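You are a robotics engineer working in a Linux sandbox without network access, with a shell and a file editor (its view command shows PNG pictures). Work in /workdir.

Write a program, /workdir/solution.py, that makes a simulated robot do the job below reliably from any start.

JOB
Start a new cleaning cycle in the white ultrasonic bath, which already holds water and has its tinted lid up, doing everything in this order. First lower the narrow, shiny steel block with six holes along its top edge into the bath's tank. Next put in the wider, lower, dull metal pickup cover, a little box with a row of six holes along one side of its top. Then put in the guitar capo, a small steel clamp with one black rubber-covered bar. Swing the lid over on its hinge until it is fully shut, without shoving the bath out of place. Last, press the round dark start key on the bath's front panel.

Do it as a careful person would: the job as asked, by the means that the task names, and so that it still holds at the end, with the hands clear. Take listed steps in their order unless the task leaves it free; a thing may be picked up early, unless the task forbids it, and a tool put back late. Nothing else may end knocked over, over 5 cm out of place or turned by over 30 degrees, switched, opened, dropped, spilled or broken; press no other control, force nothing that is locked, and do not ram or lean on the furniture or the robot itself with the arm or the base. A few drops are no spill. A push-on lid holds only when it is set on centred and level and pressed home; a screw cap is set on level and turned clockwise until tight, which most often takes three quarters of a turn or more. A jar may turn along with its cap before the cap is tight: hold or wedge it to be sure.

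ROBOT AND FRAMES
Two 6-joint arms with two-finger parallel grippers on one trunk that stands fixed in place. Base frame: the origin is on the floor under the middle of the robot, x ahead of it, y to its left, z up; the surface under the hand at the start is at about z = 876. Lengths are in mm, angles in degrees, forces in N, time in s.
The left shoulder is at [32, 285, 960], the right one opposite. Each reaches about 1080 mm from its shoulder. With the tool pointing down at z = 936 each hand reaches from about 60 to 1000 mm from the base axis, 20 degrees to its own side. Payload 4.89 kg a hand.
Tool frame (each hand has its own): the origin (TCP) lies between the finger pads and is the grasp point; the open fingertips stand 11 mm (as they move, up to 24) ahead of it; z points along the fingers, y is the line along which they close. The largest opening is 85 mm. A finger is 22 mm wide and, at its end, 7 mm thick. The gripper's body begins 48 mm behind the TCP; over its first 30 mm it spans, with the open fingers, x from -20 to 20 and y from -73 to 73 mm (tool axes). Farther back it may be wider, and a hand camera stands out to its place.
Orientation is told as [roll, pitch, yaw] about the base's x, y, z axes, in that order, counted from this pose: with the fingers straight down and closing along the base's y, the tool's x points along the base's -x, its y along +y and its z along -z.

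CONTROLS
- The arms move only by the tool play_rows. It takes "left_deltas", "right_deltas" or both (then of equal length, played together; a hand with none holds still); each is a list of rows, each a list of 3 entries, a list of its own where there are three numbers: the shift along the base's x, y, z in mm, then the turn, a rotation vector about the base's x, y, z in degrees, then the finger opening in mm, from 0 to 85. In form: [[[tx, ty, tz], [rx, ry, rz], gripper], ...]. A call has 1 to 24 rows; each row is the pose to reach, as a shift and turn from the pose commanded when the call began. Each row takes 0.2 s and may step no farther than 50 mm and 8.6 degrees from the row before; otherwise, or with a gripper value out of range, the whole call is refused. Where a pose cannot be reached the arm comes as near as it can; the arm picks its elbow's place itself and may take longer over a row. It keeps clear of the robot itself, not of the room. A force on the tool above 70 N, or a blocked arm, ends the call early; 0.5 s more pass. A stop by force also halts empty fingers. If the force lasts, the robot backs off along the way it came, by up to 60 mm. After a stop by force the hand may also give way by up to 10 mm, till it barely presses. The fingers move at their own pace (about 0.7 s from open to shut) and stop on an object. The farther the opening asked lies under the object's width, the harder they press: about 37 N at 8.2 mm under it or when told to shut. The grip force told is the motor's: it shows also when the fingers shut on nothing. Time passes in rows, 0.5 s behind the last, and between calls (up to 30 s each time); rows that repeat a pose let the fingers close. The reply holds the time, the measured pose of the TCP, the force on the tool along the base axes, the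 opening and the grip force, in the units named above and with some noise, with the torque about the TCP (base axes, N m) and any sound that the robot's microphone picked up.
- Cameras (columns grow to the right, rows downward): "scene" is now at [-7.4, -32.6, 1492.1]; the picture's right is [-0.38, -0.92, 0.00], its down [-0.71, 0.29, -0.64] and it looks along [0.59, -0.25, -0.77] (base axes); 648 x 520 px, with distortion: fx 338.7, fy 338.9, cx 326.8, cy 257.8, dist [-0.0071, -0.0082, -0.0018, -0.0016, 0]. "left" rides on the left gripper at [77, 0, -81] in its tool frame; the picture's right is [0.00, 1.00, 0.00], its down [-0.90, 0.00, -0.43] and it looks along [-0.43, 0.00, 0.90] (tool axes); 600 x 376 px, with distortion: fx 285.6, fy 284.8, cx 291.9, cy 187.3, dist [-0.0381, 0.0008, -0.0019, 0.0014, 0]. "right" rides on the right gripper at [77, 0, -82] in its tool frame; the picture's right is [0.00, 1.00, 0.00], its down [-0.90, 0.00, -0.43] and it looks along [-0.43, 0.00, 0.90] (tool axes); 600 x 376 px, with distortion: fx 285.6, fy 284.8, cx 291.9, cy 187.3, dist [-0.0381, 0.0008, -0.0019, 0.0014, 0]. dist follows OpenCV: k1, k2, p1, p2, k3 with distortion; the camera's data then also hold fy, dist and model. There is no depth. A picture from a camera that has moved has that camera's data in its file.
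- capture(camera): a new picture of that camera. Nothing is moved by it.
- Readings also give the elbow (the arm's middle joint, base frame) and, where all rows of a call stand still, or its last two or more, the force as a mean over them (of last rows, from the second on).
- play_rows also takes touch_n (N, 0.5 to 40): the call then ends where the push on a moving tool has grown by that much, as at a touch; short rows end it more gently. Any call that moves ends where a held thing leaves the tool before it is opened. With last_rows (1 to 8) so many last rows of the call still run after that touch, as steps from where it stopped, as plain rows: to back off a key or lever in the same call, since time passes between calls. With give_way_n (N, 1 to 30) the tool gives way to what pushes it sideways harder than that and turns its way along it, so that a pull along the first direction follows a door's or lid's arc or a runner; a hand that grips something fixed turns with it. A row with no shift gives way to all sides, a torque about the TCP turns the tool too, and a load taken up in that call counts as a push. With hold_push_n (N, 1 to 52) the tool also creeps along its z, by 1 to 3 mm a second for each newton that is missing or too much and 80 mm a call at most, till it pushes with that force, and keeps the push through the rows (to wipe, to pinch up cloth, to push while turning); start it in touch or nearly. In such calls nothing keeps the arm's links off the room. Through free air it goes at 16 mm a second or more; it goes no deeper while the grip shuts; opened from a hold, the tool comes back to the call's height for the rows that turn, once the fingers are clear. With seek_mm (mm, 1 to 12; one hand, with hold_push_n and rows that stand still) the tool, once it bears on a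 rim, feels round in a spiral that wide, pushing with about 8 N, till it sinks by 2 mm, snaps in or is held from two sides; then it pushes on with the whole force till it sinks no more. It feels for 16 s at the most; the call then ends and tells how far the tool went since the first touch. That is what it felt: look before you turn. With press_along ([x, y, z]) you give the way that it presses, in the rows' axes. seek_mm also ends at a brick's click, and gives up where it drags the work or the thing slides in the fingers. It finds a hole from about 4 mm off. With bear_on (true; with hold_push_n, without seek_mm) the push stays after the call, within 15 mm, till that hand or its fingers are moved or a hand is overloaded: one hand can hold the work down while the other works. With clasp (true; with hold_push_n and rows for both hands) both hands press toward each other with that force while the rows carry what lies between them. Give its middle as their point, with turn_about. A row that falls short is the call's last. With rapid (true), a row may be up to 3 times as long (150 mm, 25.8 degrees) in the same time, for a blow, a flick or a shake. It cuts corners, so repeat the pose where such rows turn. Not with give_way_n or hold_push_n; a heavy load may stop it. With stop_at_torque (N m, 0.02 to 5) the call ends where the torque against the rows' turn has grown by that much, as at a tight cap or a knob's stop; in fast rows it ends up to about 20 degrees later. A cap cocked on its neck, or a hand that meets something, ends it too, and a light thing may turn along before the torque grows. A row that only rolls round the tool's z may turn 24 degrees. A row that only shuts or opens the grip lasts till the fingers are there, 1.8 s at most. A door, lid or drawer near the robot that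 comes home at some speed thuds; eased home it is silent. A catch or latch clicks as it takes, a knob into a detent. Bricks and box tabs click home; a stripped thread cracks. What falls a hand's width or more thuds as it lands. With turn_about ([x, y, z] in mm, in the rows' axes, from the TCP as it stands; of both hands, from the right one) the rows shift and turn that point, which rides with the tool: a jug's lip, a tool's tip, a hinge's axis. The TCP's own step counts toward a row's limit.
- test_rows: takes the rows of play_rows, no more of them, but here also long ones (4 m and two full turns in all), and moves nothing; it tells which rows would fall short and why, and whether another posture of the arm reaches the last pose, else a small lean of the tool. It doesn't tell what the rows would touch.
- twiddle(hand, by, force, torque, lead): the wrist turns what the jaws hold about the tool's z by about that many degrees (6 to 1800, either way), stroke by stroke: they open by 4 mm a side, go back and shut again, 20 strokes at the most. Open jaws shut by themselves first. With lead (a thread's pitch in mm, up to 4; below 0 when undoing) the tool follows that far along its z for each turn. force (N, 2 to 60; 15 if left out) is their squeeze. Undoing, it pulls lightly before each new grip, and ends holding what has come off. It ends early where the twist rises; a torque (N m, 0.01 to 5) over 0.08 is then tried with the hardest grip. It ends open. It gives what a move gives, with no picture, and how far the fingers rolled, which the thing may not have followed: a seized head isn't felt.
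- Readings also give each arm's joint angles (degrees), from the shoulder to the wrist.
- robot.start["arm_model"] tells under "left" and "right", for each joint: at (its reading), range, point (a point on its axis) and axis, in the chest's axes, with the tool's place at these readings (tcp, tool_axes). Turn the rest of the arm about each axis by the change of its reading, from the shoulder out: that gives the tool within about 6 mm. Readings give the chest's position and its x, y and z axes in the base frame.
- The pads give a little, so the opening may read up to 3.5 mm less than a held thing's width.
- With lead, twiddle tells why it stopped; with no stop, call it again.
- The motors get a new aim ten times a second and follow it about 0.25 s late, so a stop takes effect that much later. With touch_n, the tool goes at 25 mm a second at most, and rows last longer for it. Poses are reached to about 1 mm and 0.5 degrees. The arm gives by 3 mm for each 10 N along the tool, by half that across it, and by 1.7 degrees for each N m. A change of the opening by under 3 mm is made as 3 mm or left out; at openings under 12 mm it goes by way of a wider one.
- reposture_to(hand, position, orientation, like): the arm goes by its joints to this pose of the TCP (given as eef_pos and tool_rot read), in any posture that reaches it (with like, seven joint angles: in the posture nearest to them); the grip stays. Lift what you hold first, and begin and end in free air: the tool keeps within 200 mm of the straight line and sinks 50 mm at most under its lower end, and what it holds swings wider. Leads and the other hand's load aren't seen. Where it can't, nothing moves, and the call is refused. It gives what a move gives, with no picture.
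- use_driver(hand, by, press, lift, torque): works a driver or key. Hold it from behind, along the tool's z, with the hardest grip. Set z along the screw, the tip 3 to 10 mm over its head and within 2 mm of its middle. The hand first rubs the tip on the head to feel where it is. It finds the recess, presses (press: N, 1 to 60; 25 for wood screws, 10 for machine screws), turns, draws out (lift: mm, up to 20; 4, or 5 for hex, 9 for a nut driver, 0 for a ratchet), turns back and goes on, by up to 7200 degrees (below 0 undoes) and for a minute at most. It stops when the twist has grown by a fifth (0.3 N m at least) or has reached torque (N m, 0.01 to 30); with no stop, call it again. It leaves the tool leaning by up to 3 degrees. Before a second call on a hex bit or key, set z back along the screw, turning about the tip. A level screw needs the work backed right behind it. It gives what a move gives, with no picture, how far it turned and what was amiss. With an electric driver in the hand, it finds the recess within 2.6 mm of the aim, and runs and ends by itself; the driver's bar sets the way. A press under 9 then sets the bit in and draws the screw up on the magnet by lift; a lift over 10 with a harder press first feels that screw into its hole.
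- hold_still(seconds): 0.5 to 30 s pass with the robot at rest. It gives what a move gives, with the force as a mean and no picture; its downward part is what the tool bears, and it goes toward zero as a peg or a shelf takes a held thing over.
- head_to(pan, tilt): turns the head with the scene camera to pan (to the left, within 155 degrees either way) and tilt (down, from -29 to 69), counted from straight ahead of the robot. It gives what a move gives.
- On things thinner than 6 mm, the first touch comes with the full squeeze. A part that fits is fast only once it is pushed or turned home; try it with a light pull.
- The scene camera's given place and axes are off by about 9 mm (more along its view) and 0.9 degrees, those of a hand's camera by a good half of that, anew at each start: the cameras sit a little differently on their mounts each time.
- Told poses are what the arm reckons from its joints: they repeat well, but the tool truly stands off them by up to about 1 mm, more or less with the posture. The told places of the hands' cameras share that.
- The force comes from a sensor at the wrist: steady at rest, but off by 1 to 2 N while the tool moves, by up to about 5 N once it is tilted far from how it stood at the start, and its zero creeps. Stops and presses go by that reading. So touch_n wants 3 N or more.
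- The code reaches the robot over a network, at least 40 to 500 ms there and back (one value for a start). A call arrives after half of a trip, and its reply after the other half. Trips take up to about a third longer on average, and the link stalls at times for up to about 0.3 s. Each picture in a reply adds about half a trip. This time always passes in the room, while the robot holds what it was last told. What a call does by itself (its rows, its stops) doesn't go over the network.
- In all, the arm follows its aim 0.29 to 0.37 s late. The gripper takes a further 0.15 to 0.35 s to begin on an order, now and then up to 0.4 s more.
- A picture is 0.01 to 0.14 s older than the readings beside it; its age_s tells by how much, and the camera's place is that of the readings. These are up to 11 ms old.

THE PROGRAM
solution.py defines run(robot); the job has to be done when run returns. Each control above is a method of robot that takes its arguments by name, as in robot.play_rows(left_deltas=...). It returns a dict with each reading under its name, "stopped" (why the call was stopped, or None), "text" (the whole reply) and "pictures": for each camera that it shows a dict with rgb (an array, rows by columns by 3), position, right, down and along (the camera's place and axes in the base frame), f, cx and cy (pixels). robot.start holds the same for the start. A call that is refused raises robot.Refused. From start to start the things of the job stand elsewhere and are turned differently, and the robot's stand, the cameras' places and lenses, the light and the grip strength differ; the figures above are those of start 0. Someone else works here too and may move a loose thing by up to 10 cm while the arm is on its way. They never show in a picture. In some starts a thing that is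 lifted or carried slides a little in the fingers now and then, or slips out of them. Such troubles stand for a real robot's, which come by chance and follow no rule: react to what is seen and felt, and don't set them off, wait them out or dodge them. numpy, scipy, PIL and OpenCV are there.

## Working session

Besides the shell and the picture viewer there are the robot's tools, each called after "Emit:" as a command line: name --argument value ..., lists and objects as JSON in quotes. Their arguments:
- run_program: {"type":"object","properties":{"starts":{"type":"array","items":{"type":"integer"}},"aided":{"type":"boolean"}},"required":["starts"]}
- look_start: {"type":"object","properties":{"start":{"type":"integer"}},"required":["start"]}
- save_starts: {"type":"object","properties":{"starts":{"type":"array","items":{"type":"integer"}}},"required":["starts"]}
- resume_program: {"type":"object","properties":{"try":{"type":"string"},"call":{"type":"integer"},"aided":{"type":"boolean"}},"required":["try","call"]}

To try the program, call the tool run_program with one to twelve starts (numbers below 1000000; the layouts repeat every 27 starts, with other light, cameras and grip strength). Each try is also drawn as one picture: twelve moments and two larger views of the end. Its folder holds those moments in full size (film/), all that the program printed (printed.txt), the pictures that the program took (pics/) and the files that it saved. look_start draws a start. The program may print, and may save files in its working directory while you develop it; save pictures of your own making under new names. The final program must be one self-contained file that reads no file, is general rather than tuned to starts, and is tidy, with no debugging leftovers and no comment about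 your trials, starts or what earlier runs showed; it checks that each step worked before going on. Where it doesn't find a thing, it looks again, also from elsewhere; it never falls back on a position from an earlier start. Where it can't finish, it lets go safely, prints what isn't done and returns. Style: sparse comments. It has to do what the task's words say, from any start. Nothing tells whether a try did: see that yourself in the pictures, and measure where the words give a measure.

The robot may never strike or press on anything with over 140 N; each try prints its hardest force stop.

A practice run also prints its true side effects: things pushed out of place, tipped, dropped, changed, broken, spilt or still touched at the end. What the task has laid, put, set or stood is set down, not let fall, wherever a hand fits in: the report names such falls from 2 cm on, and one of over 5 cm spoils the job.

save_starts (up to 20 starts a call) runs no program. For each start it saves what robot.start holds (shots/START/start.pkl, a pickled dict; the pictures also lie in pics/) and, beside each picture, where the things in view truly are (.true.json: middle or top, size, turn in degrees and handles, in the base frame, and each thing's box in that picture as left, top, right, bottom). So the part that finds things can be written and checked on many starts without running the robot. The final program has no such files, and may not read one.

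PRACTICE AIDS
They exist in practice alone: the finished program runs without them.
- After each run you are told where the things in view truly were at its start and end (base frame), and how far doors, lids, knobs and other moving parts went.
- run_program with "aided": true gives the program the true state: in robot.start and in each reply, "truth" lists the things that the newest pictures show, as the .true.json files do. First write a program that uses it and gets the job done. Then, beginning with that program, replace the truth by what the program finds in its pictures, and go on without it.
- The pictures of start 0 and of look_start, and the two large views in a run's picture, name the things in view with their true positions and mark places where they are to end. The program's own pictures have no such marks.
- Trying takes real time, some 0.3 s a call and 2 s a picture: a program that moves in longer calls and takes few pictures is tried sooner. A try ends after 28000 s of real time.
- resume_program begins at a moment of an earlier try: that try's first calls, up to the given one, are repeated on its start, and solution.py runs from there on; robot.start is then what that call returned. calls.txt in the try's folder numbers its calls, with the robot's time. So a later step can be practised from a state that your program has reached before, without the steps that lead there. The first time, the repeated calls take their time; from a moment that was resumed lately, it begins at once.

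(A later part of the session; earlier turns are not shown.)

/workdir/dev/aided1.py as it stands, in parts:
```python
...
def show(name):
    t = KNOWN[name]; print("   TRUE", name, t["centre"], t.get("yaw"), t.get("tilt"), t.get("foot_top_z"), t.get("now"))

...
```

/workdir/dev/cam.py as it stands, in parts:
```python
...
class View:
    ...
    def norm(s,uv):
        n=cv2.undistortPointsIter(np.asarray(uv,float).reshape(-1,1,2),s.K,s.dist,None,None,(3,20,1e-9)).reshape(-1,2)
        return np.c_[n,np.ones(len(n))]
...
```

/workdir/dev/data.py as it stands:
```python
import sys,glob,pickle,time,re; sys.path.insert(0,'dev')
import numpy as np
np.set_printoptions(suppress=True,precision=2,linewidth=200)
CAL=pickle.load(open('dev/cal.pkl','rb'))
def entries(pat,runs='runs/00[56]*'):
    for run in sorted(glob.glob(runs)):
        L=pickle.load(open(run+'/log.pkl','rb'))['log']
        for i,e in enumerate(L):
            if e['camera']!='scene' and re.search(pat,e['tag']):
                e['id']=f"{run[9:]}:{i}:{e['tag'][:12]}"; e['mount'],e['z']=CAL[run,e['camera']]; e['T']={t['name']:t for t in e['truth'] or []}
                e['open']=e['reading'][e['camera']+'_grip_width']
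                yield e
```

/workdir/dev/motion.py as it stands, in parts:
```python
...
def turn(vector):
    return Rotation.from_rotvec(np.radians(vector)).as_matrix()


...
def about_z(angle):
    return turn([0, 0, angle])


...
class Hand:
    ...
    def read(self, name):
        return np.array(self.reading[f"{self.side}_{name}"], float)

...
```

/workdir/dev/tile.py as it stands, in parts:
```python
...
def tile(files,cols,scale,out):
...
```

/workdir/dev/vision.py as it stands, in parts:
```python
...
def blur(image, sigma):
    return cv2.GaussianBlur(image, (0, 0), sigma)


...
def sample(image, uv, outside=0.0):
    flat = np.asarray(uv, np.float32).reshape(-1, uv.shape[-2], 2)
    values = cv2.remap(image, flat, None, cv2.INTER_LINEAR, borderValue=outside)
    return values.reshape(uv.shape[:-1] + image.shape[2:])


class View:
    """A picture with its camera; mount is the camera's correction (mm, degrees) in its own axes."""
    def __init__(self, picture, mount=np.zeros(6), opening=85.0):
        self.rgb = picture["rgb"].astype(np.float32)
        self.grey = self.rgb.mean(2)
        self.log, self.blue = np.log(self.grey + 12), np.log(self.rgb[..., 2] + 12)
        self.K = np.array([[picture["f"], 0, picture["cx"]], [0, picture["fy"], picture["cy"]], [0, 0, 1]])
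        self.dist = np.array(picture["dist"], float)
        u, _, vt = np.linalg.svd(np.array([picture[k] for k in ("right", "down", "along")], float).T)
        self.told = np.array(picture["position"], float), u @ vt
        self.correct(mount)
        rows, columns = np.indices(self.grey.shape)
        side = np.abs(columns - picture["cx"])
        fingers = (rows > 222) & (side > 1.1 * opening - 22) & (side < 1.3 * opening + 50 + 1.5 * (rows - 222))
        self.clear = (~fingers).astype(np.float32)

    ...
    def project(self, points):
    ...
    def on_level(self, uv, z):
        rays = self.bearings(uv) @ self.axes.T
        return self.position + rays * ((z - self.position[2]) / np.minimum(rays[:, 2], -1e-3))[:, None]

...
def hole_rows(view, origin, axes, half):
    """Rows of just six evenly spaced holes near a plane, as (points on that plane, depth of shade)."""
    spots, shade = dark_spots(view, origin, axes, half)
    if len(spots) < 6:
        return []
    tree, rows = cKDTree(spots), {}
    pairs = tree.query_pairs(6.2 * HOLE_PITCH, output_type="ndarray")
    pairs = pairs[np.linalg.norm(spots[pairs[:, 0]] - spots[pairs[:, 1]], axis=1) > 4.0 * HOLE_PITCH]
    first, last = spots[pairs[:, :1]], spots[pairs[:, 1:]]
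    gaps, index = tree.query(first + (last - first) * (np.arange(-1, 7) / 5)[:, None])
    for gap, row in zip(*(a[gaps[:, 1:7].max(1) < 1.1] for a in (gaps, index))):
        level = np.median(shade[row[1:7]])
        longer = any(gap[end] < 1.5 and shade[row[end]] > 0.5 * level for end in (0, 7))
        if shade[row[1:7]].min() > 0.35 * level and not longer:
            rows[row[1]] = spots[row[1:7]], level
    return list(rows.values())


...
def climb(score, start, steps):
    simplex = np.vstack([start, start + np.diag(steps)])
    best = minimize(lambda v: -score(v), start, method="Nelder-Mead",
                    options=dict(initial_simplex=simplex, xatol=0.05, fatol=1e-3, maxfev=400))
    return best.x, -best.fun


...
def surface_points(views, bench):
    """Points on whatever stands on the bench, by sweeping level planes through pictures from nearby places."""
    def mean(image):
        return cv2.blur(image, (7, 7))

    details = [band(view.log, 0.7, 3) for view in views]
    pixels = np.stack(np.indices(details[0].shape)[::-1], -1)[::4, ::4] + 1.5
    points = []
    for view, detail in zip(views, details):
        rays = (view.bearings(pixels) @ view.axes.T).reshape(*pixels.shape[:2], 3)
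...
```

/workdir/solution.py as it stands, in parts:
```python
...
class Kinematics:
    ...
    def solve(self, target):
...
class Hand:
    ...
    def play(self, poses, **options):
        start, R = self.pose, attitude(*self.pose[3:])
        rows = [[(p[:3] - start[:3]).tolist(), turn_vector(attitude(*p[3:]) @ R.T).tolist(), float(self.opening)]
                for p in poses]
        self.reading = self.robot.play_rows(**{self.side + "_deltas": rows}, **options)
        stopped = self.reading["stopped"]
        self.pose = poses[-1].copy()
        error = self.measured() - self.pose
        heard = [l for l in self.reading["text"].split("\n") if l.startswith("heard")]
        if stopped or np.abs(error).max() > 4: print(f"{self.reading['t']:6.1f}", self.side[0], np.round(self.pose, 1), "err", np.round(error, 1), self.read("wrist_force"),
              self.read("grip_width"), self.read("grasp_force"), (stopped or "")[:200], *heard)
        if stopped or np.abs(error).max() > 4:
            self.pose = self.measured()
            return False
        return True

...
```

View /workdir/v/b.jpg

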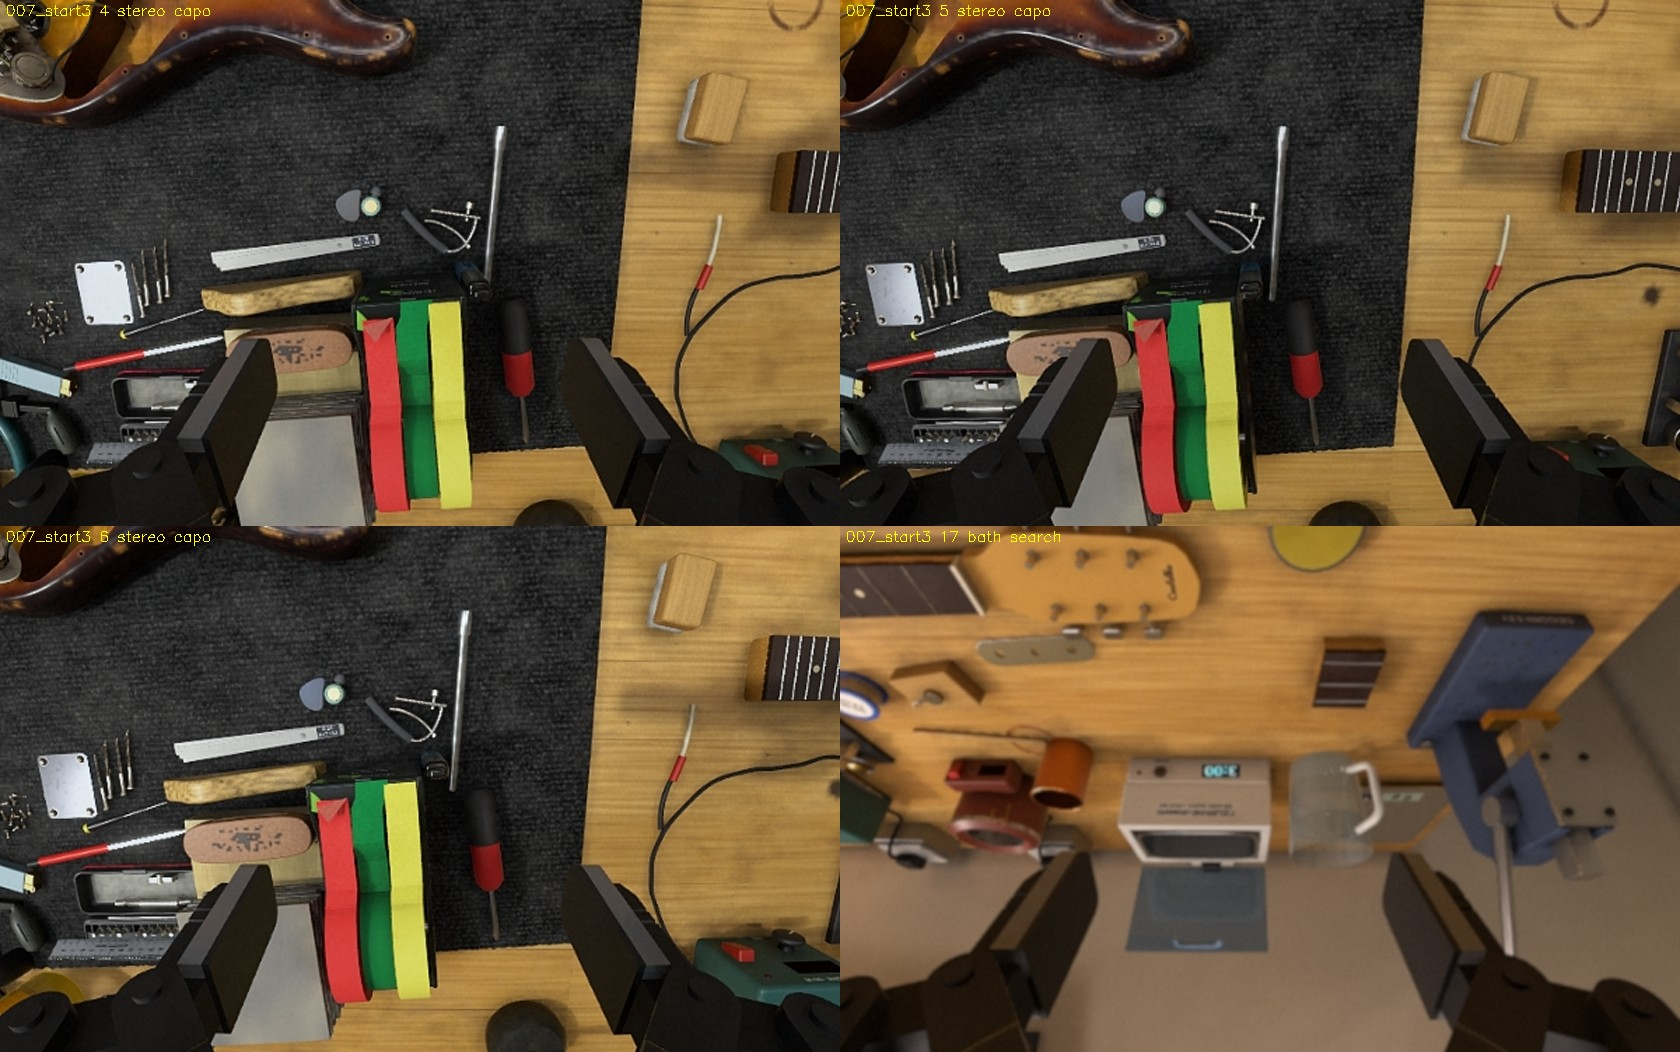

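```bash
cd /workdir; python - <<'E'
s=open('dev/vision.py').read()
s=s.replace("if shade[row[1:7]].min() > 0.35 * level and not longer:","if level > 0.085 and shade[row[1:7]].min() > 0.35 * level and not longer:")
s=s.replace("gaps[:, 1:7].max(1) < 1.1","gaps[:, 1:7].max(1) < 0.8")
s=s.replace("        self.K = np.array","        self.tones = blur(self.rgb, 0.6) / np.percentile(self.rgb, 90, axis=(0, 1)).astype(np.float32)\n        self.K = np.array")
s+='''

def edge(a, b, toward, count=14):
    """Points along an edge, each with its step along the edge and the way to its lighter side."""
    a, b = np.array(a, float), np.array(b, float)
    return np.stack([np.linspace(a, b, count), *(np.tile(v, (count, 1)) for v in ((b - a) / np.linalg.norm(b - a), toward))], 1)


def contrast(view, edges, origin, axes, reach=1.2):
    """The step in each colour across the edges, and which of their points the picture shows."""
    points, along, toward = np.moveaxis(edges @ axes.T, 1, 0)
    uv, ahead, aside = view.project(np.stack([points, points + along, points + toward]) + origin)
    normal = (ahead - uv) @ [[0, 1], [-1, 0]]
    normal *= reach * np.sign((normal * (aside - uv)).sum(1, keepdims=True)) / (np.linalg.norm(normal, axis=1, keepdims=True) + 1e-9)
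    shown = (sample(view.clear, uv + normal) > 0.99) & (sample(view.clear, uv - normal) > 0.99)
    return (sample(view.tones, uv + normal) - sample(view.tones, uv - normal)) * shown[:, None], shown


@functools.cache
def rectangle(length, width):
    x, y = length / 2, width / 2
    return np.vstack([edge((3 - x, s * y, 0), (x - 3, s * y, 0), (0, s, 0)) for s in (1, -1)]
                     + [edge((s * x, 3 - y, 0), (s * x, y - 3, 0), (s, 0, 0)) for s in (1, -1)])


def outline_match(views, top, yaw, size):
    steps = np.array([contrast(view, rectangle(*size[:2]), top, about_z(yaw))[0] for view in views])
    sides = np.linalg.norm(steps.reshape(len(views), 4, -1, 3).mean(2), axis=2)
    return float(np.tanh(sides / 0.25).mean())


def bath_edges():
    front = [edge((-67.5, -85, 4), (-67.5, 85, 4), (0, 0, 1)), edge((-67.5, 7, 33.5), (-67.5, 52, 33.5), (0, 0, 1), 8),
             edge((-67.5, 55.2, 18), (-67.5, 55.2, 32), (0, 1, 0), 6), edge((-67.5, 4.7, 18), (-67.5, 4.7, 32), (0, -1, 0), 6)]
    for angle in np.radians(np.arange(0, 360, 30)):
        out = np.array([0, np.cos(angle), np.sin(angle)])
        front.append([[KEY + [1, 0, 0] + 8.8 * out, np.cross([1, 0, 0], out), out]])
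    top = [edge((-54.5, -70, 102), (-54.5, 70, 102), (-1, 0, 0)), edge((52.3, -70, 102), (52.3, 70, 102), (1, 0, 0))]
    for s in (1, -1):
        front.append(edge((-65, s * 95, 8), (-65, s * 95, 98), (0, -s, 0), 10))
        top += [edge((-50, s * 83, 102), (45, s * 83, 102), (0, s, 0)), edge((-60, s * 94.5, 102), (60, s * 94.5, 102), (0, -s, 0)),
                edge((67.5, s * 30, 102), (67.5, s * 85, 102), (-1, 0, 0), 7)]
    return np.vstack(front), np.vstack(front + top)


KEY = np.array([-70.0, -50.0, 25.7])
DISPLAY = np.array([-67.5, 30.0, 25.0])
HINGE = np.array([68.0, 0.0, 108.0])
BATH_FRONT, BATH_OPEN = bath_edges()


def fit_bath(view, bath, edges, spread):
    """The bath's foot and yaw near a guess, and how well its edges show."""
    def score(values, reach):
        steps, shown = contrast(view, edges, np.r_[values[:2], bath[2]], about_z(values[2]), reach)
        return np.tanh(steps[:, 2] / 0.4).sum() / max(shown.sum(), 0.5 * len(edges))

    pivot = bath[:3] + about_z(bath[3]) @ DISPLAY
    guesses = [np.r_[(pivot - about_z(bath[3] + yaw) @ (DISPLAY + [x, y, 0]))[:2], bath[3] + yaw]
               for x, y, yaw in itertools.product(*(np.arange(-s, s + 1, 4) for s in spread))]
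    values = max(guesses, key=lambda guess: score(guess, 3))
    for reach in (2.5, 1.2):
        values, match = climb(lambda v: score(v, reach), values, [2, 2, 1.5])
    return np.array([*values[:2], bath[2], values[2]]), match


def displays(view, bench):
    """Where glowing cyan digits would put the bath, the strongest first."""
    red, green, blue = np.moveaxis(view.rgb, 2, 0)
    glow = blur(np.clip(np.minimum(green, blue) - red - 10, 0, None) * (view.rgb.max(2) > 150), 4) * view.clear
    rows, columns = np.nonzero((glow == cv2.dilate(glow, np.ones((41, 41)))) & (glow > 2))
    order = np.argsort(-glow[rows, columns])[:3]
    spots = []
    for row, column in zip(rows[order], columns[order]):
        parts, _ = ndimage.label(glow > 0.3 * glow[row, column])
        spots.append(ndimage.center_of_mass(parts == parts[row, column])[::-1])
    return [np.r_[point - DISPLAY, 0] for point in view.on_level(spots, bench + DISPLAY[2])] if spots else []


def lid_angle(view, bath):
    rim = np.vstack([edge((-135, -85, 1), (-135, 85, 1), (-1, 0, 0), 28)] + [edge((-130, s * 94, 1), (-30, s * 94, 1), (0, s, 0)) for s in (1, -1)])
    origin, angles = bath[:3] + about_z(bath[3]) @ HINGE, np.arange(-4, 104, 0.5)
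    scores = [np.tanh(contrast(view, rim, origin, about_z(bath[3]) @ turn([0, angle, 0]), 1.5)[0][:, 0] / 0.2).mean() for angle in angles]
    return angles[np.argmax(scores)], max(scores)
'''
open('dev/vision.py','w').write(s)
E
cat > dev/tbath.py <<'E'
from data import *
from vision import *
for e in entries('bath |tank capo|^key$|lid|front pick','runs/00[567]*'):
    if 'ultrasonic bath' not in e['T']: continue
    T=e['T']['ultrasonic bath']; v=View(e['pic'],e['mount'],e['open']); true=np.array([*T['centre'][:2],876,T['yaw']+90]); t=time.time()
    lid=e['T'].get('bath lid',{}).get('now',75); E=BATH_OPEN if lid>30 else BATH_FRONT
    if e['tag']=='lid' and e['pose'][2]<1140: continue
    if e['tag'] in('bath far','bath search'):
        r=[fit_bath(v,g,E,(8,4,40)) for g in displays(v,e['z'])]; b,m=max(r,key=lambda r:r[1]); extra=[round(x[1],2) for x in r]
    else: b,m=fit_bath(v,np.r_[true[:2]+[5,-6],e['z'],true[3]+3],E,(12,12,8)); extra=''
    print(e['id'],(b-true).round(1),round(m,2),extra,'lid',lid,np.round(lid_angle(v,b),2))
print(time.time()-t)
E
python dev/tbath.py 2>&1 | sed 's/np.float32//g; s/np.float64//g'
```

```text
start0:8:bath far [ 1.4 -0.1 -0.3 -0.2] 0.88 [(0.88)] lid 75.0 [0.  0.4]
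start0:9:bath near [ 0.4 -0.1 -0.3  0.1] 0.82  lid 75.0 [0.5  0.46]
start0:27:front pickup [ 0.1 -0.3 -0.3  0. ] 0.45  lid 75.0 [14.    0.07]
start0:51:tank capo [-0.1 -0.6 -0.3 -0.2] 0.81  lid 74.5 [3.5  0.32]
start0:52:lid [ 0.7 -0.7 -0.3 -0.3] 0.96  lid 74.5 [74.    0.56]
start0:61:lid shut [ 0.1 -0.1 -0.3  0.1] 0.71  lid -0.0 [-0.5   0.88]
start0:62:key [ 0.5 -0.1 -0.3 -0.2] 0.7  lid -0.0 [-1.5   0.14]
start0:63:key [ 4.7  5.1 -0.3  2.6] 0.57  lid -0.0 [-4.  0.]
start11:8:bath far [-0.5  0.2 -1.5 -0.4] 0.86 [(0.86)] lid 75.0 [0.   0.41]
start11:9:bath near [ 1.2  1.2 -1.5 -0.3] 0.8  lid 75.0 [1.   0.44]
start11:24:front pickup [ 0.1  0.9 -1.5 -0.4] 0.49  lid 75.0 [13.    0.05]
start11:43:tank capo [ 0.8  1.3 -1.5 -0.4] 0.78  lid 74.6 [4.   0.45]
start11:44:lid [ 0.8  0.9 -1.5 -0.2] 0.97  lid 74.6 [74.    0.62]
start11:48:lid shut [ 0.5  1.2 -1.5 -0.3] 0.63  lid -0.0 [-0.5   0.92]
start11:49:key [ 0.8  1.  -1.5 -0.7] 0.68  lid -0.0 [-1.5  0.2]
start11:50:key [ 3.4  3.7 -1.5  0.1] 0.75  lid -0.0 [-4.  0.]
start19:8:bath far [ 1.7 -1.7 -1.5 -1. ] 0.86 [(0.86)] lid 75.0 [19.    0.38]
start19:9:bath near [-0.3  0.2 -1.5 -0.8] 0.66  lid 75.0 [1.   0.47]
start19:24:front pickup [-0.1 -1.1 -1.5 -0.9] 0.35  lid 75.0 [15.    0.07]
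start2:8:bath far [ 1.6 -0.9  0.1 -0.9] 0.81 [(0.81)] lid 74.0 [0.   0.37]
start2:9:bath near [ 1.  -0.6  0.1 -0.6] 0.74  lid 74.0 [0.5  0.43]
start2:24:front pickup [ 0.3 -0.5  0.1 -0.3] 0.44  lid 74.0 [7.5  0.05]
start2:43:tank capo [ 0.5 -0.5  0.1 -0.7] 0.77  lid 73.7 [3.   0.43]
start2:44:lid [ 0.3 -1.   0.1 -0.8] 0.92  lid 73.7 [73.5  0.6]
start2:48:lid shut [ 0.5 -0.5  0.1 -0.7] 0.62  lid -0.0 [0.  0.8]
start2:49:key [ 0.4 -0.8  0.1 -1.2] 0.63  lid -0.0 [-1.5   0.14]
start2:50:key [ 1.5  0.4  0.1 -0.7] 0.54  lid -0.0 [-4.  0.]
start22:8:bath far [ 1.4 -1.7 -0.8 -0.7] 0.83 [(0.83)] lid 75.0 [19.5   0.37]
start22:9:bath near [ 0.3 -1.2 -0.8 -0.5] 0.77  lid 75.0 [1.   0.44]
start3:8:bath far [ 0.8  1.7 -0.8 -0.4] 0.78 [(0.78)] lid 75.0 [19.5   0.36]
start3:9:bath near [ 0.2  1.8 -0.8 -0.1] 0.75  lid 75.0 [1.   0.44]
start3:24:front pickup [-0.1  1.6 -0.8 -0.2] 0.37  lid 75.0 [16.    0.07]
start7:8:bath far [ 1.1 -1.4 -0.3 -0.6] 0.83 [(0.83)] lid 74.8 [0.   0.37]
start7:9:bath near [ 0.2 -1.3 -0.3 -0.6] 0.71  lid 74.8 [1.   0.45]
start7:24:front pickup [-0.5 -2.  -0.3 -0.7] 0.36  lid 74.8 [15.5   0.07]
start7:43:tank capo [ 0.5 -0.8 -0.3 -0.2] 0.63  lid 73.2 [3.5 0.4]
start7:44:lid [-0.4 -1.1 -0.3 -0.3] 0.93  lid 73.2 [72.    0.61]
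start7:48:lid shut [ 0.  -1.5 -0.3 -0.6] 0.6  lid -0.0 [0.   0.84]
start7:49:key [ 0.2 -1.9 -0.3 -0.8] 0.64  lid -0.0 [-1.    0.15]
start7:50:key [ 5.7  5.2 -0.3  1.5] 0.57  lid -0.0 [-4.  0.]
start22:17:bath search [ 3.3 -1.  -0.4 -0.5] 0.47 [(0.47)] lid 75.0 [0.   0.51]
start3:17:bath search [ 0.9  0.4 -0.2 -0.8] 0.74 [(0.74)] lid 75.0 [71.5   0.52]
0.10846233367919922
```

```bash
cd /workdir; cat > dev/tout.py <<'E'
from data import *
from vision import *
R={}
for e in entries('survey|(far|hover|near) (trem|pick)|stereo','runs/00[567]*'):
    v=View(e['pic'],e['mount'],e['open']); c=v.on_level([[292,130]],903.)[0]
    for pts,lev in hole_rows(v,c,np.eye(3),380):
        k=np.arange(6)-2.5; m=pts.mean(0); d=k@pts/(k@k); P=v.position+(m-v.position)*10.5/np.linalg.norm(d); yaw=np.degrees(np.arctan2(d[1],d[0]))
        H=[(0,(70,14)),(9.3,(70,38)),(-9.3,(70,38))]
        sc=[outline_match([v],P+about_z(yaw)@[0,o,0],yaw,s) for o,s in H]; true=None
        for i,(o,s) in enumerate(H):
            T=e['T'].get('pickup cover' if i else 'tremolo block')
            if T and np.linalg.norm((P+about_z(yaw)@[0,o,0])[:2]-T['centre'][:2])<6: true=i
        if true is None: print('FALSE',e['id'],P,lev,np.round(sc,2)); continue
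        other=max(s for i,s in enumerate(sc) if i!=true); R.setdefault(true>0,[]).append((sc[true],sc[true]-other))
        if sc[true]-other<.12: print(e['id'],true,np.round(sc,2),round(np.linalg.norm(P-v.position)))
for k,r in R.items(): print(k,len(r),np.percentile(r,[0,10,50],axis=0).T)
E
python dev/tout.py
```

```text
start19:0:survey 2 [0.48 0.27 0.28] 459
start22:6:survey 1 [0.52 0.6  0.36] 361
start22:7:survey 1 [0.42 0.53 0.3 ] 381
start7:6:survey 1 [0.45 0.46 0.21] 433
start22:9:survey 1 [0.55 0.62 0.37] 361
start22:10:survey 1 [0.41 0.53 0.31] 382
start22:14:stereo middl 1 [0.44 0.51 0.3 ] 417
start22:15:stereo middl 1 [0.52 0.58 0.36] 396
start22:16:stereo middl 1 [0.49 0.49 0.33] 416
True 66 [[ 0.28  0.5   0.79]
 [-0.2   0.1   0.32]]
False 59 [[0.67 0.83 0.9 ]
 [0.34 0.42 0.51]]
```

```bash
cd /workdir; mkdir -p src; cat > src/a_head.py <<'E'
"""Loads the ultrasonic bath with the block, the pickup cover and the capo, shuts its lid and presses start.

Lengths are in mm and angles in degrees. A hand pose is (x, y, z, yaw, lean, roll); with lean the fingers
point ahead. The bath's frame stands on the bench under its middle, x toward its back and y to the left.
"""
import functools
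import itertools
from dataclasses import dataclass, replace

import cv2
import numpy as np
from scipy import ndimage
from scipy.optimize import least_squares, minimize
from scipy.spatial import cKDTree
from scipy.spatial.transform import Rotation

BLOCK, COVER, CAPO = "steel block", "pickup cover", "capo"
SIZES = {BLOCK: (70, 14, 36), COVER: (70, 38, 18), CAPO: (74, 39, 10)}
HOLE_PITCH, COVER_HOLES_Y = 10.5, 9.3
CAPO_STEEL = [([(-35, -17.5), (9.5, -18.4)], 2.8), ([(-22, -14), (-22.5, -25)], 3.2), ([(-24.5, -27.7), (-21, -27.7)], 6),
              ([(-31, -17), (-30.3, -8), (-28.5, 0), (-25.5, 7), (-21.5, 12.5), (-16, 16), (-11, 17), (-9, 16.7)], 2.8),
              ([(-29, 9.5), (-25.5, 7), (-18, 0.3), (-10, -4.5), (0, -8), (8, -9), (14, -8.8)], 2.8)]
CAPO_RUBBER = [([(-5, 14.4), (14, 2), (32.8, -13.7)], 7.3)]
CAPO_LINES_Z = 7.0

KEY = np.array([-70.0, -50.0, 25.7])
DISPLAY = np.array([-67.5, 30.0, 25.0])
HINGE = np.array([68.0, 0.0, 108.0])
TANK_FLOOR, TANK_RIM = 49.0, 105.0

NOMINAL_BENCH = 876.0
CAMERA_IN_TOOL = np.array([77.0, 0.0, -81.0])
UP = np.array([0.0, 0.0, 1.0])


class Trouble(Exception):
    pass


# Geometry

def turn(vector):
    return Rotation.from_rotvec(np.radians(vector)).as_matrix()


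def about_z(angle):
    return turn([0, 0, angle])


def heading(vector):
    return float(np.degrees(np.arctan2(vector[1], vector[0])))


def wrap(angle, period=360):
    return (angle + period / 2) % period - period / 2


def attitude(yaw, lean, roll=0.0):
    return Rotation.from_euler("xyz", [roll, -lean, yaw], degrees=True).as_matrix() @ np.diag([-1.0, 1.0, -1.0])


def pose(point, yaw=0.0, lean=0.0):
    return np.array([*point, yaw, lean, 0.0], float)


def shifted(start, shift):
    return np.r_[start[:3] + shift, start[3:]]


def at_height(start, z):
    return np.r_[start[:2], z, start[3:]]


def tip_length(opening):
    return 23.7 - 57 * (1 - np.sqrt(1 - ((opening / 2 - 6) / 57) ** 2))


def heel(opening, lean):
    """From the TCP to the lowest edge of the fingertips, at zero yaw."""
    return attitude(0, lean) @ [11, 0, tip_length(opening)]


def level_grid(centre, half, step):
    ticks = np.arange(-half, half + step / 2, step)
    x, y = np.meshgrid(ticks, ticks)
    return np.stack([x, y, 0 * x], -1) + centre


def lying(yaw, flipped=False):
    return about_z(yaw) @ turn([180 * flipped, 0, 0])


@dataclass
class Part:
    name: str
    foot: np.ndarray
    yaw: float
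    size: tuple
    flipped: bool = False


@dataclass
class Bath:
    foot: np.ndarray
    yaw: float

    def point(self, local):
        return self.foot + about_z(self.yaw) @ local

    def local(self, point):
        return (point[:3] - self.foot) @ about_z(self.yaw)

    def pose(self, local, lean, yaw=0.0):
        return pose(self.point(local), self.yaw + yaw, lean)
E
cat > src/b_vision.py <<'E'


# Pictures

def blur(image, sigma):
    return cv2.GaussianBlur(image, (0, 0), sigma)


def band(image, fine, coarse):
    return blur(image, fine) - blur(image, coarse)


def sample(image, uv):
    flat = np.asarray(uv, np.float32).reshape(-1, uv.shape[-2], 2)
    return cv2.remap(image, flat, None, cv2.INTER_LINEAR).reshape(uv.shape[:-1] + image.shape[2:])


def shrunk(mask, size):
    return cv2.erode(mask.astype(np.uint8), np.ones((size, size)), borderValue=0)


def peak_offset(before, peak, after):
    return (after - before) / (4 * peak - 2 * before - 2 * after + 1e-9)


def climb(score, start, steps):
    options = dict(initial_simplex=np.vstack([start, start + np.diag(steps)]), xatol=0.05, fatol=1e-3, maxfev=400)
    best = minimize(lambda values: -score(values), start, method="Nelder-Mead", options=options)
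    return best.x, -best.fun


class View:
    """A hand camera's picture; mount is the camera's correction (shift, turn) in its own axes."""

    def __init__(self, picture, mount, opening):
        self.rgb = picture["rgb"].astype(np.float32)
        self.log, self.blue = np.log(self.rgb.mean(2) + 12), np.log(self.rgb[..., 2] + 12)
        self.tones = blur(self.rgb, 0.6) / np.percentile(self.rgb, 90, axis=(0, 1)).astype(np.float32)
        self.K = np.array([[picture["f"], 0, picture["cx"]], [0, picture["fy"], picture["cy"]], [0, 0, 1]])
        self.dist = np.array(picture["dist"], float)
        u, _, vt = np.linalg.svd(np.array([picture[key] for key in ("right", "down", "along")], float).T)
        self.told = np.array(picture["position"], float), u @ vt
        self.correct(mount)
        rows, columns = np.indices(self.log.shape)
        side = np.abs(columns - picture["cx"])
        fingers = (rows > 218) & (side > 1.1 * opening - 22) & (side < 1.3 * opening + 55 + 1.5 * (rows - 218))
        self.clear = (~fingers).astype(np.float32)

    def correct(self, mount):
        position, axes = self.told
        self.position, self.axes = position + axes @ mount[:3], axes @ turn(mount[3:])

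    def project(self, points):
        local = (points - self.position) @ self.axes
        depth = np.maximum(local[..., 2], 1e-3)
        x, y = local[..., 0] / depth, local[..., 1] / depth
        r2 = np.minimum(x * x + y * y, 4)
        k1, k2, p1, p2, k3 = self.dist
        radial = 1 + r2 * (k1 + r2 * (k2 + r2 * k3))
        u = x * radial + 2 * p1 * x * y + p2 * (r2 + 2 * x * x)
        v = y * radial + p1 * (r2 + 2 * y * y) + 2 * p2 * x * y
        return np.stack([u, v], -1) * self.K.diagonal()[:2] + self.K[:2, 2]

    def bearings(self, uv):
        flat = cv2.undistortPoints(np.asarray(uv, float).reshape(-1, 1, 2), self.K, self.dist)[:, 0]
        return np.c_[flat, np.ones(len(flat))]

    def on_level(self, uv, z):
        rays = self.bearings(uv) @ self.axes.T
        return self.position + rays * ((z - self.position[2]) / np.minimum(rays[:, 2], -1e-3))[:, None]

    def shows(self, uv):
        return sample(self.clear, uv) > 0.99


def match_on_bench(a, b, grid, reach):
    maps = []
    for view in (a, b):
        uv = view.project(grid)
        valid = view.shows(uv) & (np.linalg.norm(grid - view.position, axis=2) < 480)
        maps.append((band(sample(view.log, uv), 1.2, 6), valid))
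    (first, first_valid), (second, second_valid) = maps
    inner = shrunk(first_valid & second_valid, 41 + 2 * reach)
    corners = cv2.goodFeaturesToTrack(first, 120, 1e-4, 14, mask=inner, blockSize=15)
    pairs, wide = [], 18 + reach
    for u, v in [] if corners is None else corners[:, 0].astype(int):
        score = cv2.matchTemplate(second[v - wide:v + wide + 1, u - wide:u + wide + 1],
                                  first[v - 18:v + 19, u - 18:u + 19], cv2.TM_CCOEFF_NORMED)
        row, column = np.unravel_index(score.argmax(), score.shape)
        if score.max() < 0.6 or min(row, column) == 0 or max(row, column) == 2 * reach:
            continue
        local = score[row - 1:row + 2, column - 1:column + 2].astype(float)
        slope = np.array([local[1, 2] - local[1, 0], local[2, 1] - local[0, 1]]) / 2
        mixed = (local[2, 2] + local[0, 0] - local[0, 2] - local[2, 0]) / 4
        bend = -np.array([[np.diff(local[1], 2)[0], mixed], [mixed, np.diff(local[:, 1], 2)[0]]])
        if np.linalg.eigvalsh(bend)[0] > 0.012:
            shift = np.array([column, row]) - reach + np.linalg.solve(bend, slope)
            pairs.append([a.project(grid[v, u]), b.project(grid[v, u] + [*shift, 0])])
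    pairs = np.array(pairs)
    return (a, b, a.bearings(pairs[:, 0]), b.bearings(pairs[:, 1])) if len(pairs) else None


def calibrate(views, centre):
    """The camera's mounting error and the bench's height, from marks on the bench seen in several pictures."""
    def misses(values):
        for view in views:
            view.correct(values[:6])
        errors = [(values - start) / [12, 12, 12, 1.5, 1.5, 1.5, 12]]
        for a, b, first, second in matches:
            rays = [first @ a.axes.T, second @ b.axes.T]
            rays = [ray[:, :2] / ray[:, 2:] for ray in rays]
            hits = [view.position[:2] + ray * (values[6] - view.position[2]) for view, ray in zip((a, b), rays)]
            gap, parallax = hits[0] - hits[1], rays[0] - rays[1]
            parallax /= np.linalg.norm(parallax, axis=1)[:, None]
            errors += [gap[:, 0] * parallax[:, 1] - gap[:, 1] * parallax[:, 0], 0.7 * (gap * parallax).sum(1)]
        return np.concatenate(errors)

    values = start = np.r_[np.zeros(6), centre[2]]
    for reach, scales in ((24, (4, 1.5, 0.6)), (5, (0.35,))):
        grid = level_grid([*centre[:2], values[6]], 330, 1.0)
        matches = [match for a, b in itertools.combinations(views, 2) if (match := match_on_bench(a, b, grid, reach))]
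        if sum(len(match[2]) for match in matches) < 40:
            return None
        for scale in scales:
            values = least_squares(misses, values, loss="cauchy", f_scale=scale, x_scale=[5, 5, 5, 1, 1, 1, 5]).x
        errors = misses(values)
    return (values[:6], values[6]) if np.median(np.abs(errors)) < 0.6 else None


def surface_points(views, bench):
    """Points on whatever stands on the bench, by sweeping level planes through pictures from nearby places."""
    def mean(image):
        return cv2.blur(image, (7, 7))

    def spread(image):
        return np.sqrt(np.maximum(mean(image ** 2), 0))

    details = [band(view.log, 0.7, 3) for view in views]
    pixels = np.stack(np.indices(details[0].shape)[::-1], -1)[::4, ::4] + 1.5
    points, step = [], 4e-5
    for view, detail in zip(views, details):
        rays = (view.bearings(pixels) @ view.axes.T).reshape(*pixels.shape[:2], 3)
        rays /= -np.minimum(rays[..., 2:], -0.1)
        nearness = np.arange(1 / 1300, 1 / max(130, view.position[2] - bench - 200), step)
        own_spread, scores = spread(detail), []
        for level in nearness:
            score = view.clear
            for other, other_detail in zip(views, details):
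                if other is not view:
                    uv = cv2.resize(other.project(view.position + rays / level).astype(np.float32), detail.shape[::-1])
                    warped = sample(other_detail, uv)
                    agreement = mean(detail * warped) / (own_spread * spread(warped) + 2e-5)
                    score = np.minimum(score, agreement * sample(other.clear, uv))
            scores.append(score[2::4, 2::4].copy())
        scores = np.array(scores)
        best = scores[1:-1].argmax(0) + 1
        before, peak, after = (np.take_along_axis(scores, best[None] + i, 0)[0] for i in (-1, 0, 1))
        rival = np.where(np.abs(np.arange(len(scores))[:, None, None] - best) > 4, scores, 0).max(0)
        sure = (peak > np.max([rival + 0.15, before, after], axis=0)) & (peak > 0.7) & (np.minimum(before, after) > 0.3)
        level = nearness[best] + step * peak_offset(before, peak, after)
        points.append(view.position + rays[sure] / level[sure, None])
    points = np.vstack(points)
    squat = points * [1, 1, 0.6]
    return points[cKDTree(squat).query_ball_point(squat, 7, return_length=True) >= 7]


def edge(a, b, lighter, count=14):
    """Points along an edge, each with the edge's direction and the way to its lighter side."""
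    a, b = np.array(a, float), np.array(b, float)
    along = (b - a) / np.linalg.norm(b - a)
    return np.array([[point, along, lighter] for point in np.linspace(a, b, count)])


def contrast(view, edges, origin, axes, reach=1.2):
    """The step in each colour across the edges, and which of their points the picture shows."""
    points, along, lighter = np.moveaxis(edges @ axes.T, 1, 0)
    uv, ahead, aside = view.project(np.stack([points, points + along, points + lighter]) + origin)
    normal = (ahead - uv) @ [[0, 1], [-1, 0]]
    normal *= (reach * np.sign((normal * (aside - uv)).sum(1)) / (np.linalg.norm(normal, axis=1) + 1e-9))[:, None]
    shown = view.shows(uv + normal) & view.shows(uv - normal)
    return (sample(view.tones, uv + normal) - sample(view.tones, uv - normal)) * shown[:, None], shown


# The block and the cover

def dark_spots(view, origin, axes, half):
    step, sigma = 0.7, 1.8
    grid = level_grid(np.zeros(3), half, step) @ axes.T + origin
    uv = view.project(grid)
    smooth = blur(sample(view.log, uv), sigma)
    xx, yy, xy = (cv2.Sobel(smooth, -1, *order) / 4 for order in ((2, 0), (0, 2), (1, 1)))
    pit = ((xx + yy) / 2 - np.hypot((xx - yy) / 2, xy)) * sigma ** 2 * shrunk(view.shows(uv), 7)
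    rows, columns = np.nonzero((pit == cv2.dilate(pit, np.ones((7, 7)))) & (pit > 0.03))
    shift = [peak_offset(pit[rows - j, columns - i], pit[rows, columns], pit[rows + j, columns + i])
             for i, j in ((1, 0), (0, 1))]
    return grid[rows, columns] + step * np.transpose(shift) @ axes[:, :2].T, pit[rows, columns]


def hole_rows(view, origin, axes, half):
    """Rows of just six evenly spaced holes, as they appear on a plane near them."""
    spots, shade = dark_spots(view, origin, axes, half)
    if len(spots) < 6:
        return []
    tree, rows = cKDTree(spots), []
    pairs = tree.query_pairs(6.4 * HOLE_PITCH, output_type="ndarray")
    pairs = pairs[np.linalg.norm(spots[pairs[:, 0]] - spots[pairs[:, 1]], axis=1) > 4 * HOLE_PITCH]
    first, last = spots[pairs[:, :1]], spots[pairs[:, 1:]]
    gaps, index = tree.query(first + (last - first) * (np.arange(-1, 7) / 5)[:, None])
    even = gaps[:, 1:7].max(1) < 0.8
    for gap, row in zip(gaps[even], index[even]):
        level = np.median(shade[row[1:7]])
        longer = any(gap[end] < 1.5 and shade[row[end]] > 0.5 * level for end in (0, 7))
        if level > 0.085 and shade[row[1:7]].min() > 0.35 * level and not longer:
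            rows.append(spots[row[1:7]])
    return rows


@functools.cache
def rectangle(length, width):
    x, y = length / 2, width / 2
    return np.vstack([edge((3 - x, s * y, 0), (x - 3, s * y, 0), (0, s, 0)) for s in (1, -1)]
                     + [edge((s * x, 3 - y, 0), (s * x, y - 3, 0), (s, 0, 0)) for s in (1, -1)])


def outline_match(views, top, yaw, size):
    steps = np.array([contrast(view, rectangle(*size[:2]), top, about_z(yaw))[0] for view in views])
    sides = np.linalg.norm(steps.reshape(len(views), 4, -1, 3).mean(2), axis=2)
    return float(np.tanh(sides / 0.25).mean())


def find_boxes(views, near, half):
    """The block and the cover where their holes face up; the holes' pitch gives their height."""
    rows, count = [], np.arange(6) - 2.5
    for view in views:
        for holes in hole_rows(view, near + 27 * UP, np.eye(3), half):
            pitch = count @ holes / (count @ count)
            rows.append((view.position + (holes.mean(0) - view.position) * HOLE_PITCH / np.linalg.norm(pitch), heading(pitch)))
    parts = []
    while rows:
        same = [np.linalg.norm(row[0] - rows[0][0]) < 12 for row in rows]
        middle = np.mean([row[0] for row in itertools.compress(rows, same)], axis=0)
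        yaw = rows[0][1] + np.mean([wrap(row[1] - rows[0][1], 180) for row in itertools.compress(rows, same)])
        rows = [row for row, used in zip(rows, same) if not used]
        options = []
        for name, facing, offset in ((BLOCK, yaw, 0), (COVER, yaw, COVER_HOLES_Y), (COVER, yaw + 180, COVER_HOLES_Y)):
            top = middle - about_z(facing) @ [0, offset, 0]
            part = Part(name, top - SIZES[name][2] * UP, wrap(facing), SIZES[name])
            options.append((outline_match(views, top, facing, part.size) - min(0.2, abs(part.foot[2] - near[2]) / 60), part))
        match, part = max(options, key=lambda option: option[0])
        if match > 0.25:
            parts.append(part)
    return parts


# The capo

def drawn(strokes, points):
    cover = np.zeros(points.shape[:-1])
    for line, width in strokes:
        for a, b in itertools.pairwise(np.array(line, float)):
            share = np.clip((points[..., :2] - a) @ (b - a) / np.sum((b - a) ** 2), 0, 1)
            gap = np.linalg.norm(points[..., :2] - a - share[..., None] * (b - a), axis=-1)
            cover = np.maximum(cover, np.clip(width / 2 - gap + 0.5, 0, 1))
    return cover.astype(np.float32)


def likeness(a, b):
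    a, b = a - a.mean(), b - b.mean()
    return float(a @ b / np.sqrt((a @ a) * (b @ b) + 1e-12))


def capo_guesses(view, centre, half):
    step = 1.25
    grid, window = level_grid(centre, half + 40, step), level_grid(np.zeros(3), 40, step)
    uv, room = view.project(grid), len(window) // 2
    ridges = np.tanh(band(sample(view.blue, uv), 0.8, 2.2) / 0.15) * shrunk(view.shows(uv), 7)
    energy = np.sqrt(cv2.blur(ridges ** 2, window.shape[:2]) + 0.01)[room:-room, room:-room]
    guesses = []
    for yaw, flipped in itertools.product(range(0, 360, 6), (False, True)):
        shape = band(drawn(CAPO_STEEL, window @ lying(yaw, flipped)), 0.9, 2.2)
        score = cv2.matchTemplate(ridges, shape / np.linalg.norm(shape), cv2.TM_CCORR) / energy
        row, column = np.unravel_index(score.argmax(), score.shape)
        guesses.append((score.max(), grid[row + room, column + room], yaw, flipped))
    return [guess[1:] for guess in sorted(guesses, key=lambda guess: -guess[0])[:5]]


@functools.cache
def capo_pattern():
    window = level_grid(np.zeros(3), 42, 1.0)
    steel, rubber = drawn(CAPO_STEEL, window), drawn(CAPO_RUBBER, window)
    return window, band(steel, 0.9, 2.8), (blur(steel, 2.5) > 0.04) & (blur(rubber, 1) < 0.2)


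def capo_match(views, centre, axes):
    """How well the capo's steel lines, which are bright in blue on any ground, show at this pose."""
    window, shape, near = capo_pattern()
    total = 0.0
    for view in views:
        uv = view.project(window @ axes.T + centre)
        used = near & view.shows(uv)
        if used.sum() > 0.5 * near.sum():
            seen = np.tanh(band(sample(view.blue, uv), 0.6, 2.8) / 0.25)
            total += likeness(seen[used], shape[used]) * np.sqrt(used.sum() / near.sum())
    return total / len(views)


def find_capo(views, near, half):
    best, found = 0.58, []
    for centre, yaw, flipped in capo_guesses(views[0], near + CAPO_LINES_Z * UP, half):
        values, match = climb(lambda v: capo_match(views, v[:3], lying(v[3], flipped)), np.r_[centre, yaw], [1.5, 1.5, 3, 3])
        if match > best:
            best, found = match, [Part(CAPO, values[:3] - CAPO_LINES_Z * UP, wrap(values[3]), SIZES[CAPO], flipped)]
    return found


def find_part(name, views, near, half):
    parts = [part for part in (find_capo if name == CAPO else find_boxes)(views, near, half) if part.name == name]
    return min(parts, key=lambda part: np.linalg.norm(part.foot - near), default=None)


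# The bath

@functools.cache
def bath_edges(lid_up):
    edges = [edge((-67.5, -85, 4), (-67.5, 85, 4), UP), edge((-67.5, 7, 33.5), (-67.5, 52, 33.5), UP, 8),
             edge((-67.5, 55.2, 18), (-67.5, 55.2, 32), (0, 1, 0), 6), edge((-67.5, 4.7, 18), (-67.5, 4.7, 32), (0, -1, 0), 6)]
    edges += [edge((-65, s * 95, 8), (-65, s * 95, 98), (0, -s, 0), 10) for s in (1, -1)]
    for angle in range(0, 360, 30):
        _, out, along = turn([angle, 0, 0]).T
        edges.append([[KEY + [1, 0, 0] + 8.8 * out, along, out]])
    if lid_up:
        edges += [edge((-54.5, -70, 102), (-54.5, 70, 102), (-1, 0, 0)), edge((52.3, -70, 102), (52.3, 70, 102), (1, 0, 0))]
        for s in (1, -1):
            edges += [edge((-50, s * 83, 102), (45, s * 83, 102), (0, s, 0)),
                      edge((-60, s * 94.5, 102), (60, s * 94.5, 102), (0, -s, 0)),
                      edge((67.5, s * 30, 102), (67.5, s * 85, 102), (-1, 0, 0), 7)]
    return np.vstack(edges)


def fit_bath(view, guess, lid_up, spread):
    """The bath near a guess, and how well its edges show."""
    def score(values, reach):
        steps, shown = contrast(view, edges, np.r_[values[:2], guess.foot[2]], about_z(values[2]), reach)
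        return np.tanh(steps[:, 2] / 0.4).sum() / max(shown.sum(), 0.5 * len(edges))

    edges, pivot = bath_edges(lid_up), guess.point(DISPLAY)
    starts = [np.r_[(pivot - about_z(guess.yaw + yaw) @ (DISPLAY + [x, y, 0]))[:2], guess.yaw + yaw]
              for x, y, yaw in itertools.product(*(np.arange(-s, s + 1, 4) for s in spread))]
    values = max(starts, key=lambda start: score(start, 3))
    for reach in (2.5, 1.2):
        values, match = climb(lambda v: score(v, reach), values, [2, 2, 1.5])
    return match, Bath(np.r_[values[:2], guess.foot[2]], values[2])


def find_bath(view, bench, lid_up, last=None):
    """The best fit among the last known place and those where cyan digits glow."""
    red, green, blue = np.moveaxis(view.rgb, 2, 0)
    glow = blur(np.clip(np.minimum(green, blue) - red - 10, 0, None) * (view.rgb.max(2) > 150), 4) * view.clear
    rows, columns = np.nonzero((glow == cv2.dilate(glow, np.ones((41, 41)))) & (glow > 2))
    fits = [fit_bath(view, last, lid_up, (8, 8, 4))] if last else []
    for i in np.argsort(-glow[rows, columns])[:3]:
        patches, _ = ndimage.label(glow > 0.3 * glow[rows[i], columns[i]])
        middle = ndimage.center_of_mass(patches == patches[rows[i], columns[i]])[::-1]
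        guess = Bath(view.on_level([middle], bench + DISPLAY[2])[0] - DISPLAY, 0.0)
        fits.append(fit_bath(view, guess, lid_up, (8, 12, 40)))
    return max(fits, key=lambda fit: fit[0], default=(0.0, None))


def lid_angle(view, bath, angles):
    rim = np.vstack([edge((-135, -85, 1), (-135, 85, 1), (-1, 0, 0), 28)]
                    + [edge((-130, s * 94, 1), (-30, s * 94, 1), (0, s, 0)) for s in (1, -1)])
    scores = [np.tanh(contrast(view, rim, bath.point(HINGE), about_z(bath.yaw) @ turn([0, angle, 0]), 1.5)[0][:, 0] / 0.2).mean()
              for angle in angles]
    return max(scores), angles[np.argmax(scores)]
E
cat > src/c_hand.py <<'E'


# Grasps

@dataclass
class Grip:
    """Where the pads take a part, in its own frame; bite is the height of their lowest edge over its foot."""
    point: tuple
    angle: float
    width: float
    bite: float
    play: float = 18.0
    creep: float = 6.0


def grips(part):
    """The first grip lies across the part, as the tank needs it; others only serve to move it."""
    if part.name == CAPO:
        return [Grip((-7, 0), 0, 39, 1.5), Grip((33, -13.9), -40, 7.3, 1.5, play=11, creep=0)]
    return [Grip((0, 0), 0, part.size[1], max(2.0, part.size[2] - 11))]


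def grasp_pose(part, grip, reverse, lean):
    axes = lying(part.yaw, part.flipped)
    yaw = wrap(heading(axes @ about_z(grip.angle)[:, 0]) + 180 * reverse)
    lowest = np.array([grip.creep * min(1, lean / 20) - 11, 0, grip.bite])
    return pose(part.foot + axes @ [*grip.point, 0] + about_z(yaw) @ (lowest - heel(grip.width, lean)), yaw, lean)


@functools.cache
def gripper_points(opening):
    gap, tip = opening / 2, tip_length(opening)
    boxes = [(-11, 11, gap, gap + 7.5, tip - 6.5, tip), (-11, 11, gap, gap + 13.5, -20, tip - 6.5),
             (-17, 17, gap, gap + 32, -45, -20), (-20, 20, 0, 72, -100, -45), (-40, 40, 0, 40, -190, -100),
             (20, 100, 0, 22, -118, -82), (-55, -20, 0, 14, -122, -82)]
    points = np.array([point for box in boxes for point in itertools.product(
        *(np.linspace(low, high, 2 + int((high - low) / 9)) for low, high in zip(box[::2], box[1::2])))])
    return np.vstack([points, points * [1, -1, 1]])


class Clutter:
    """Whatever stands about a part, taken as solid down to the ground."""

    def __init__(self, points, ground, part=None):
        points = points[points[:, 2] > ground + 8]
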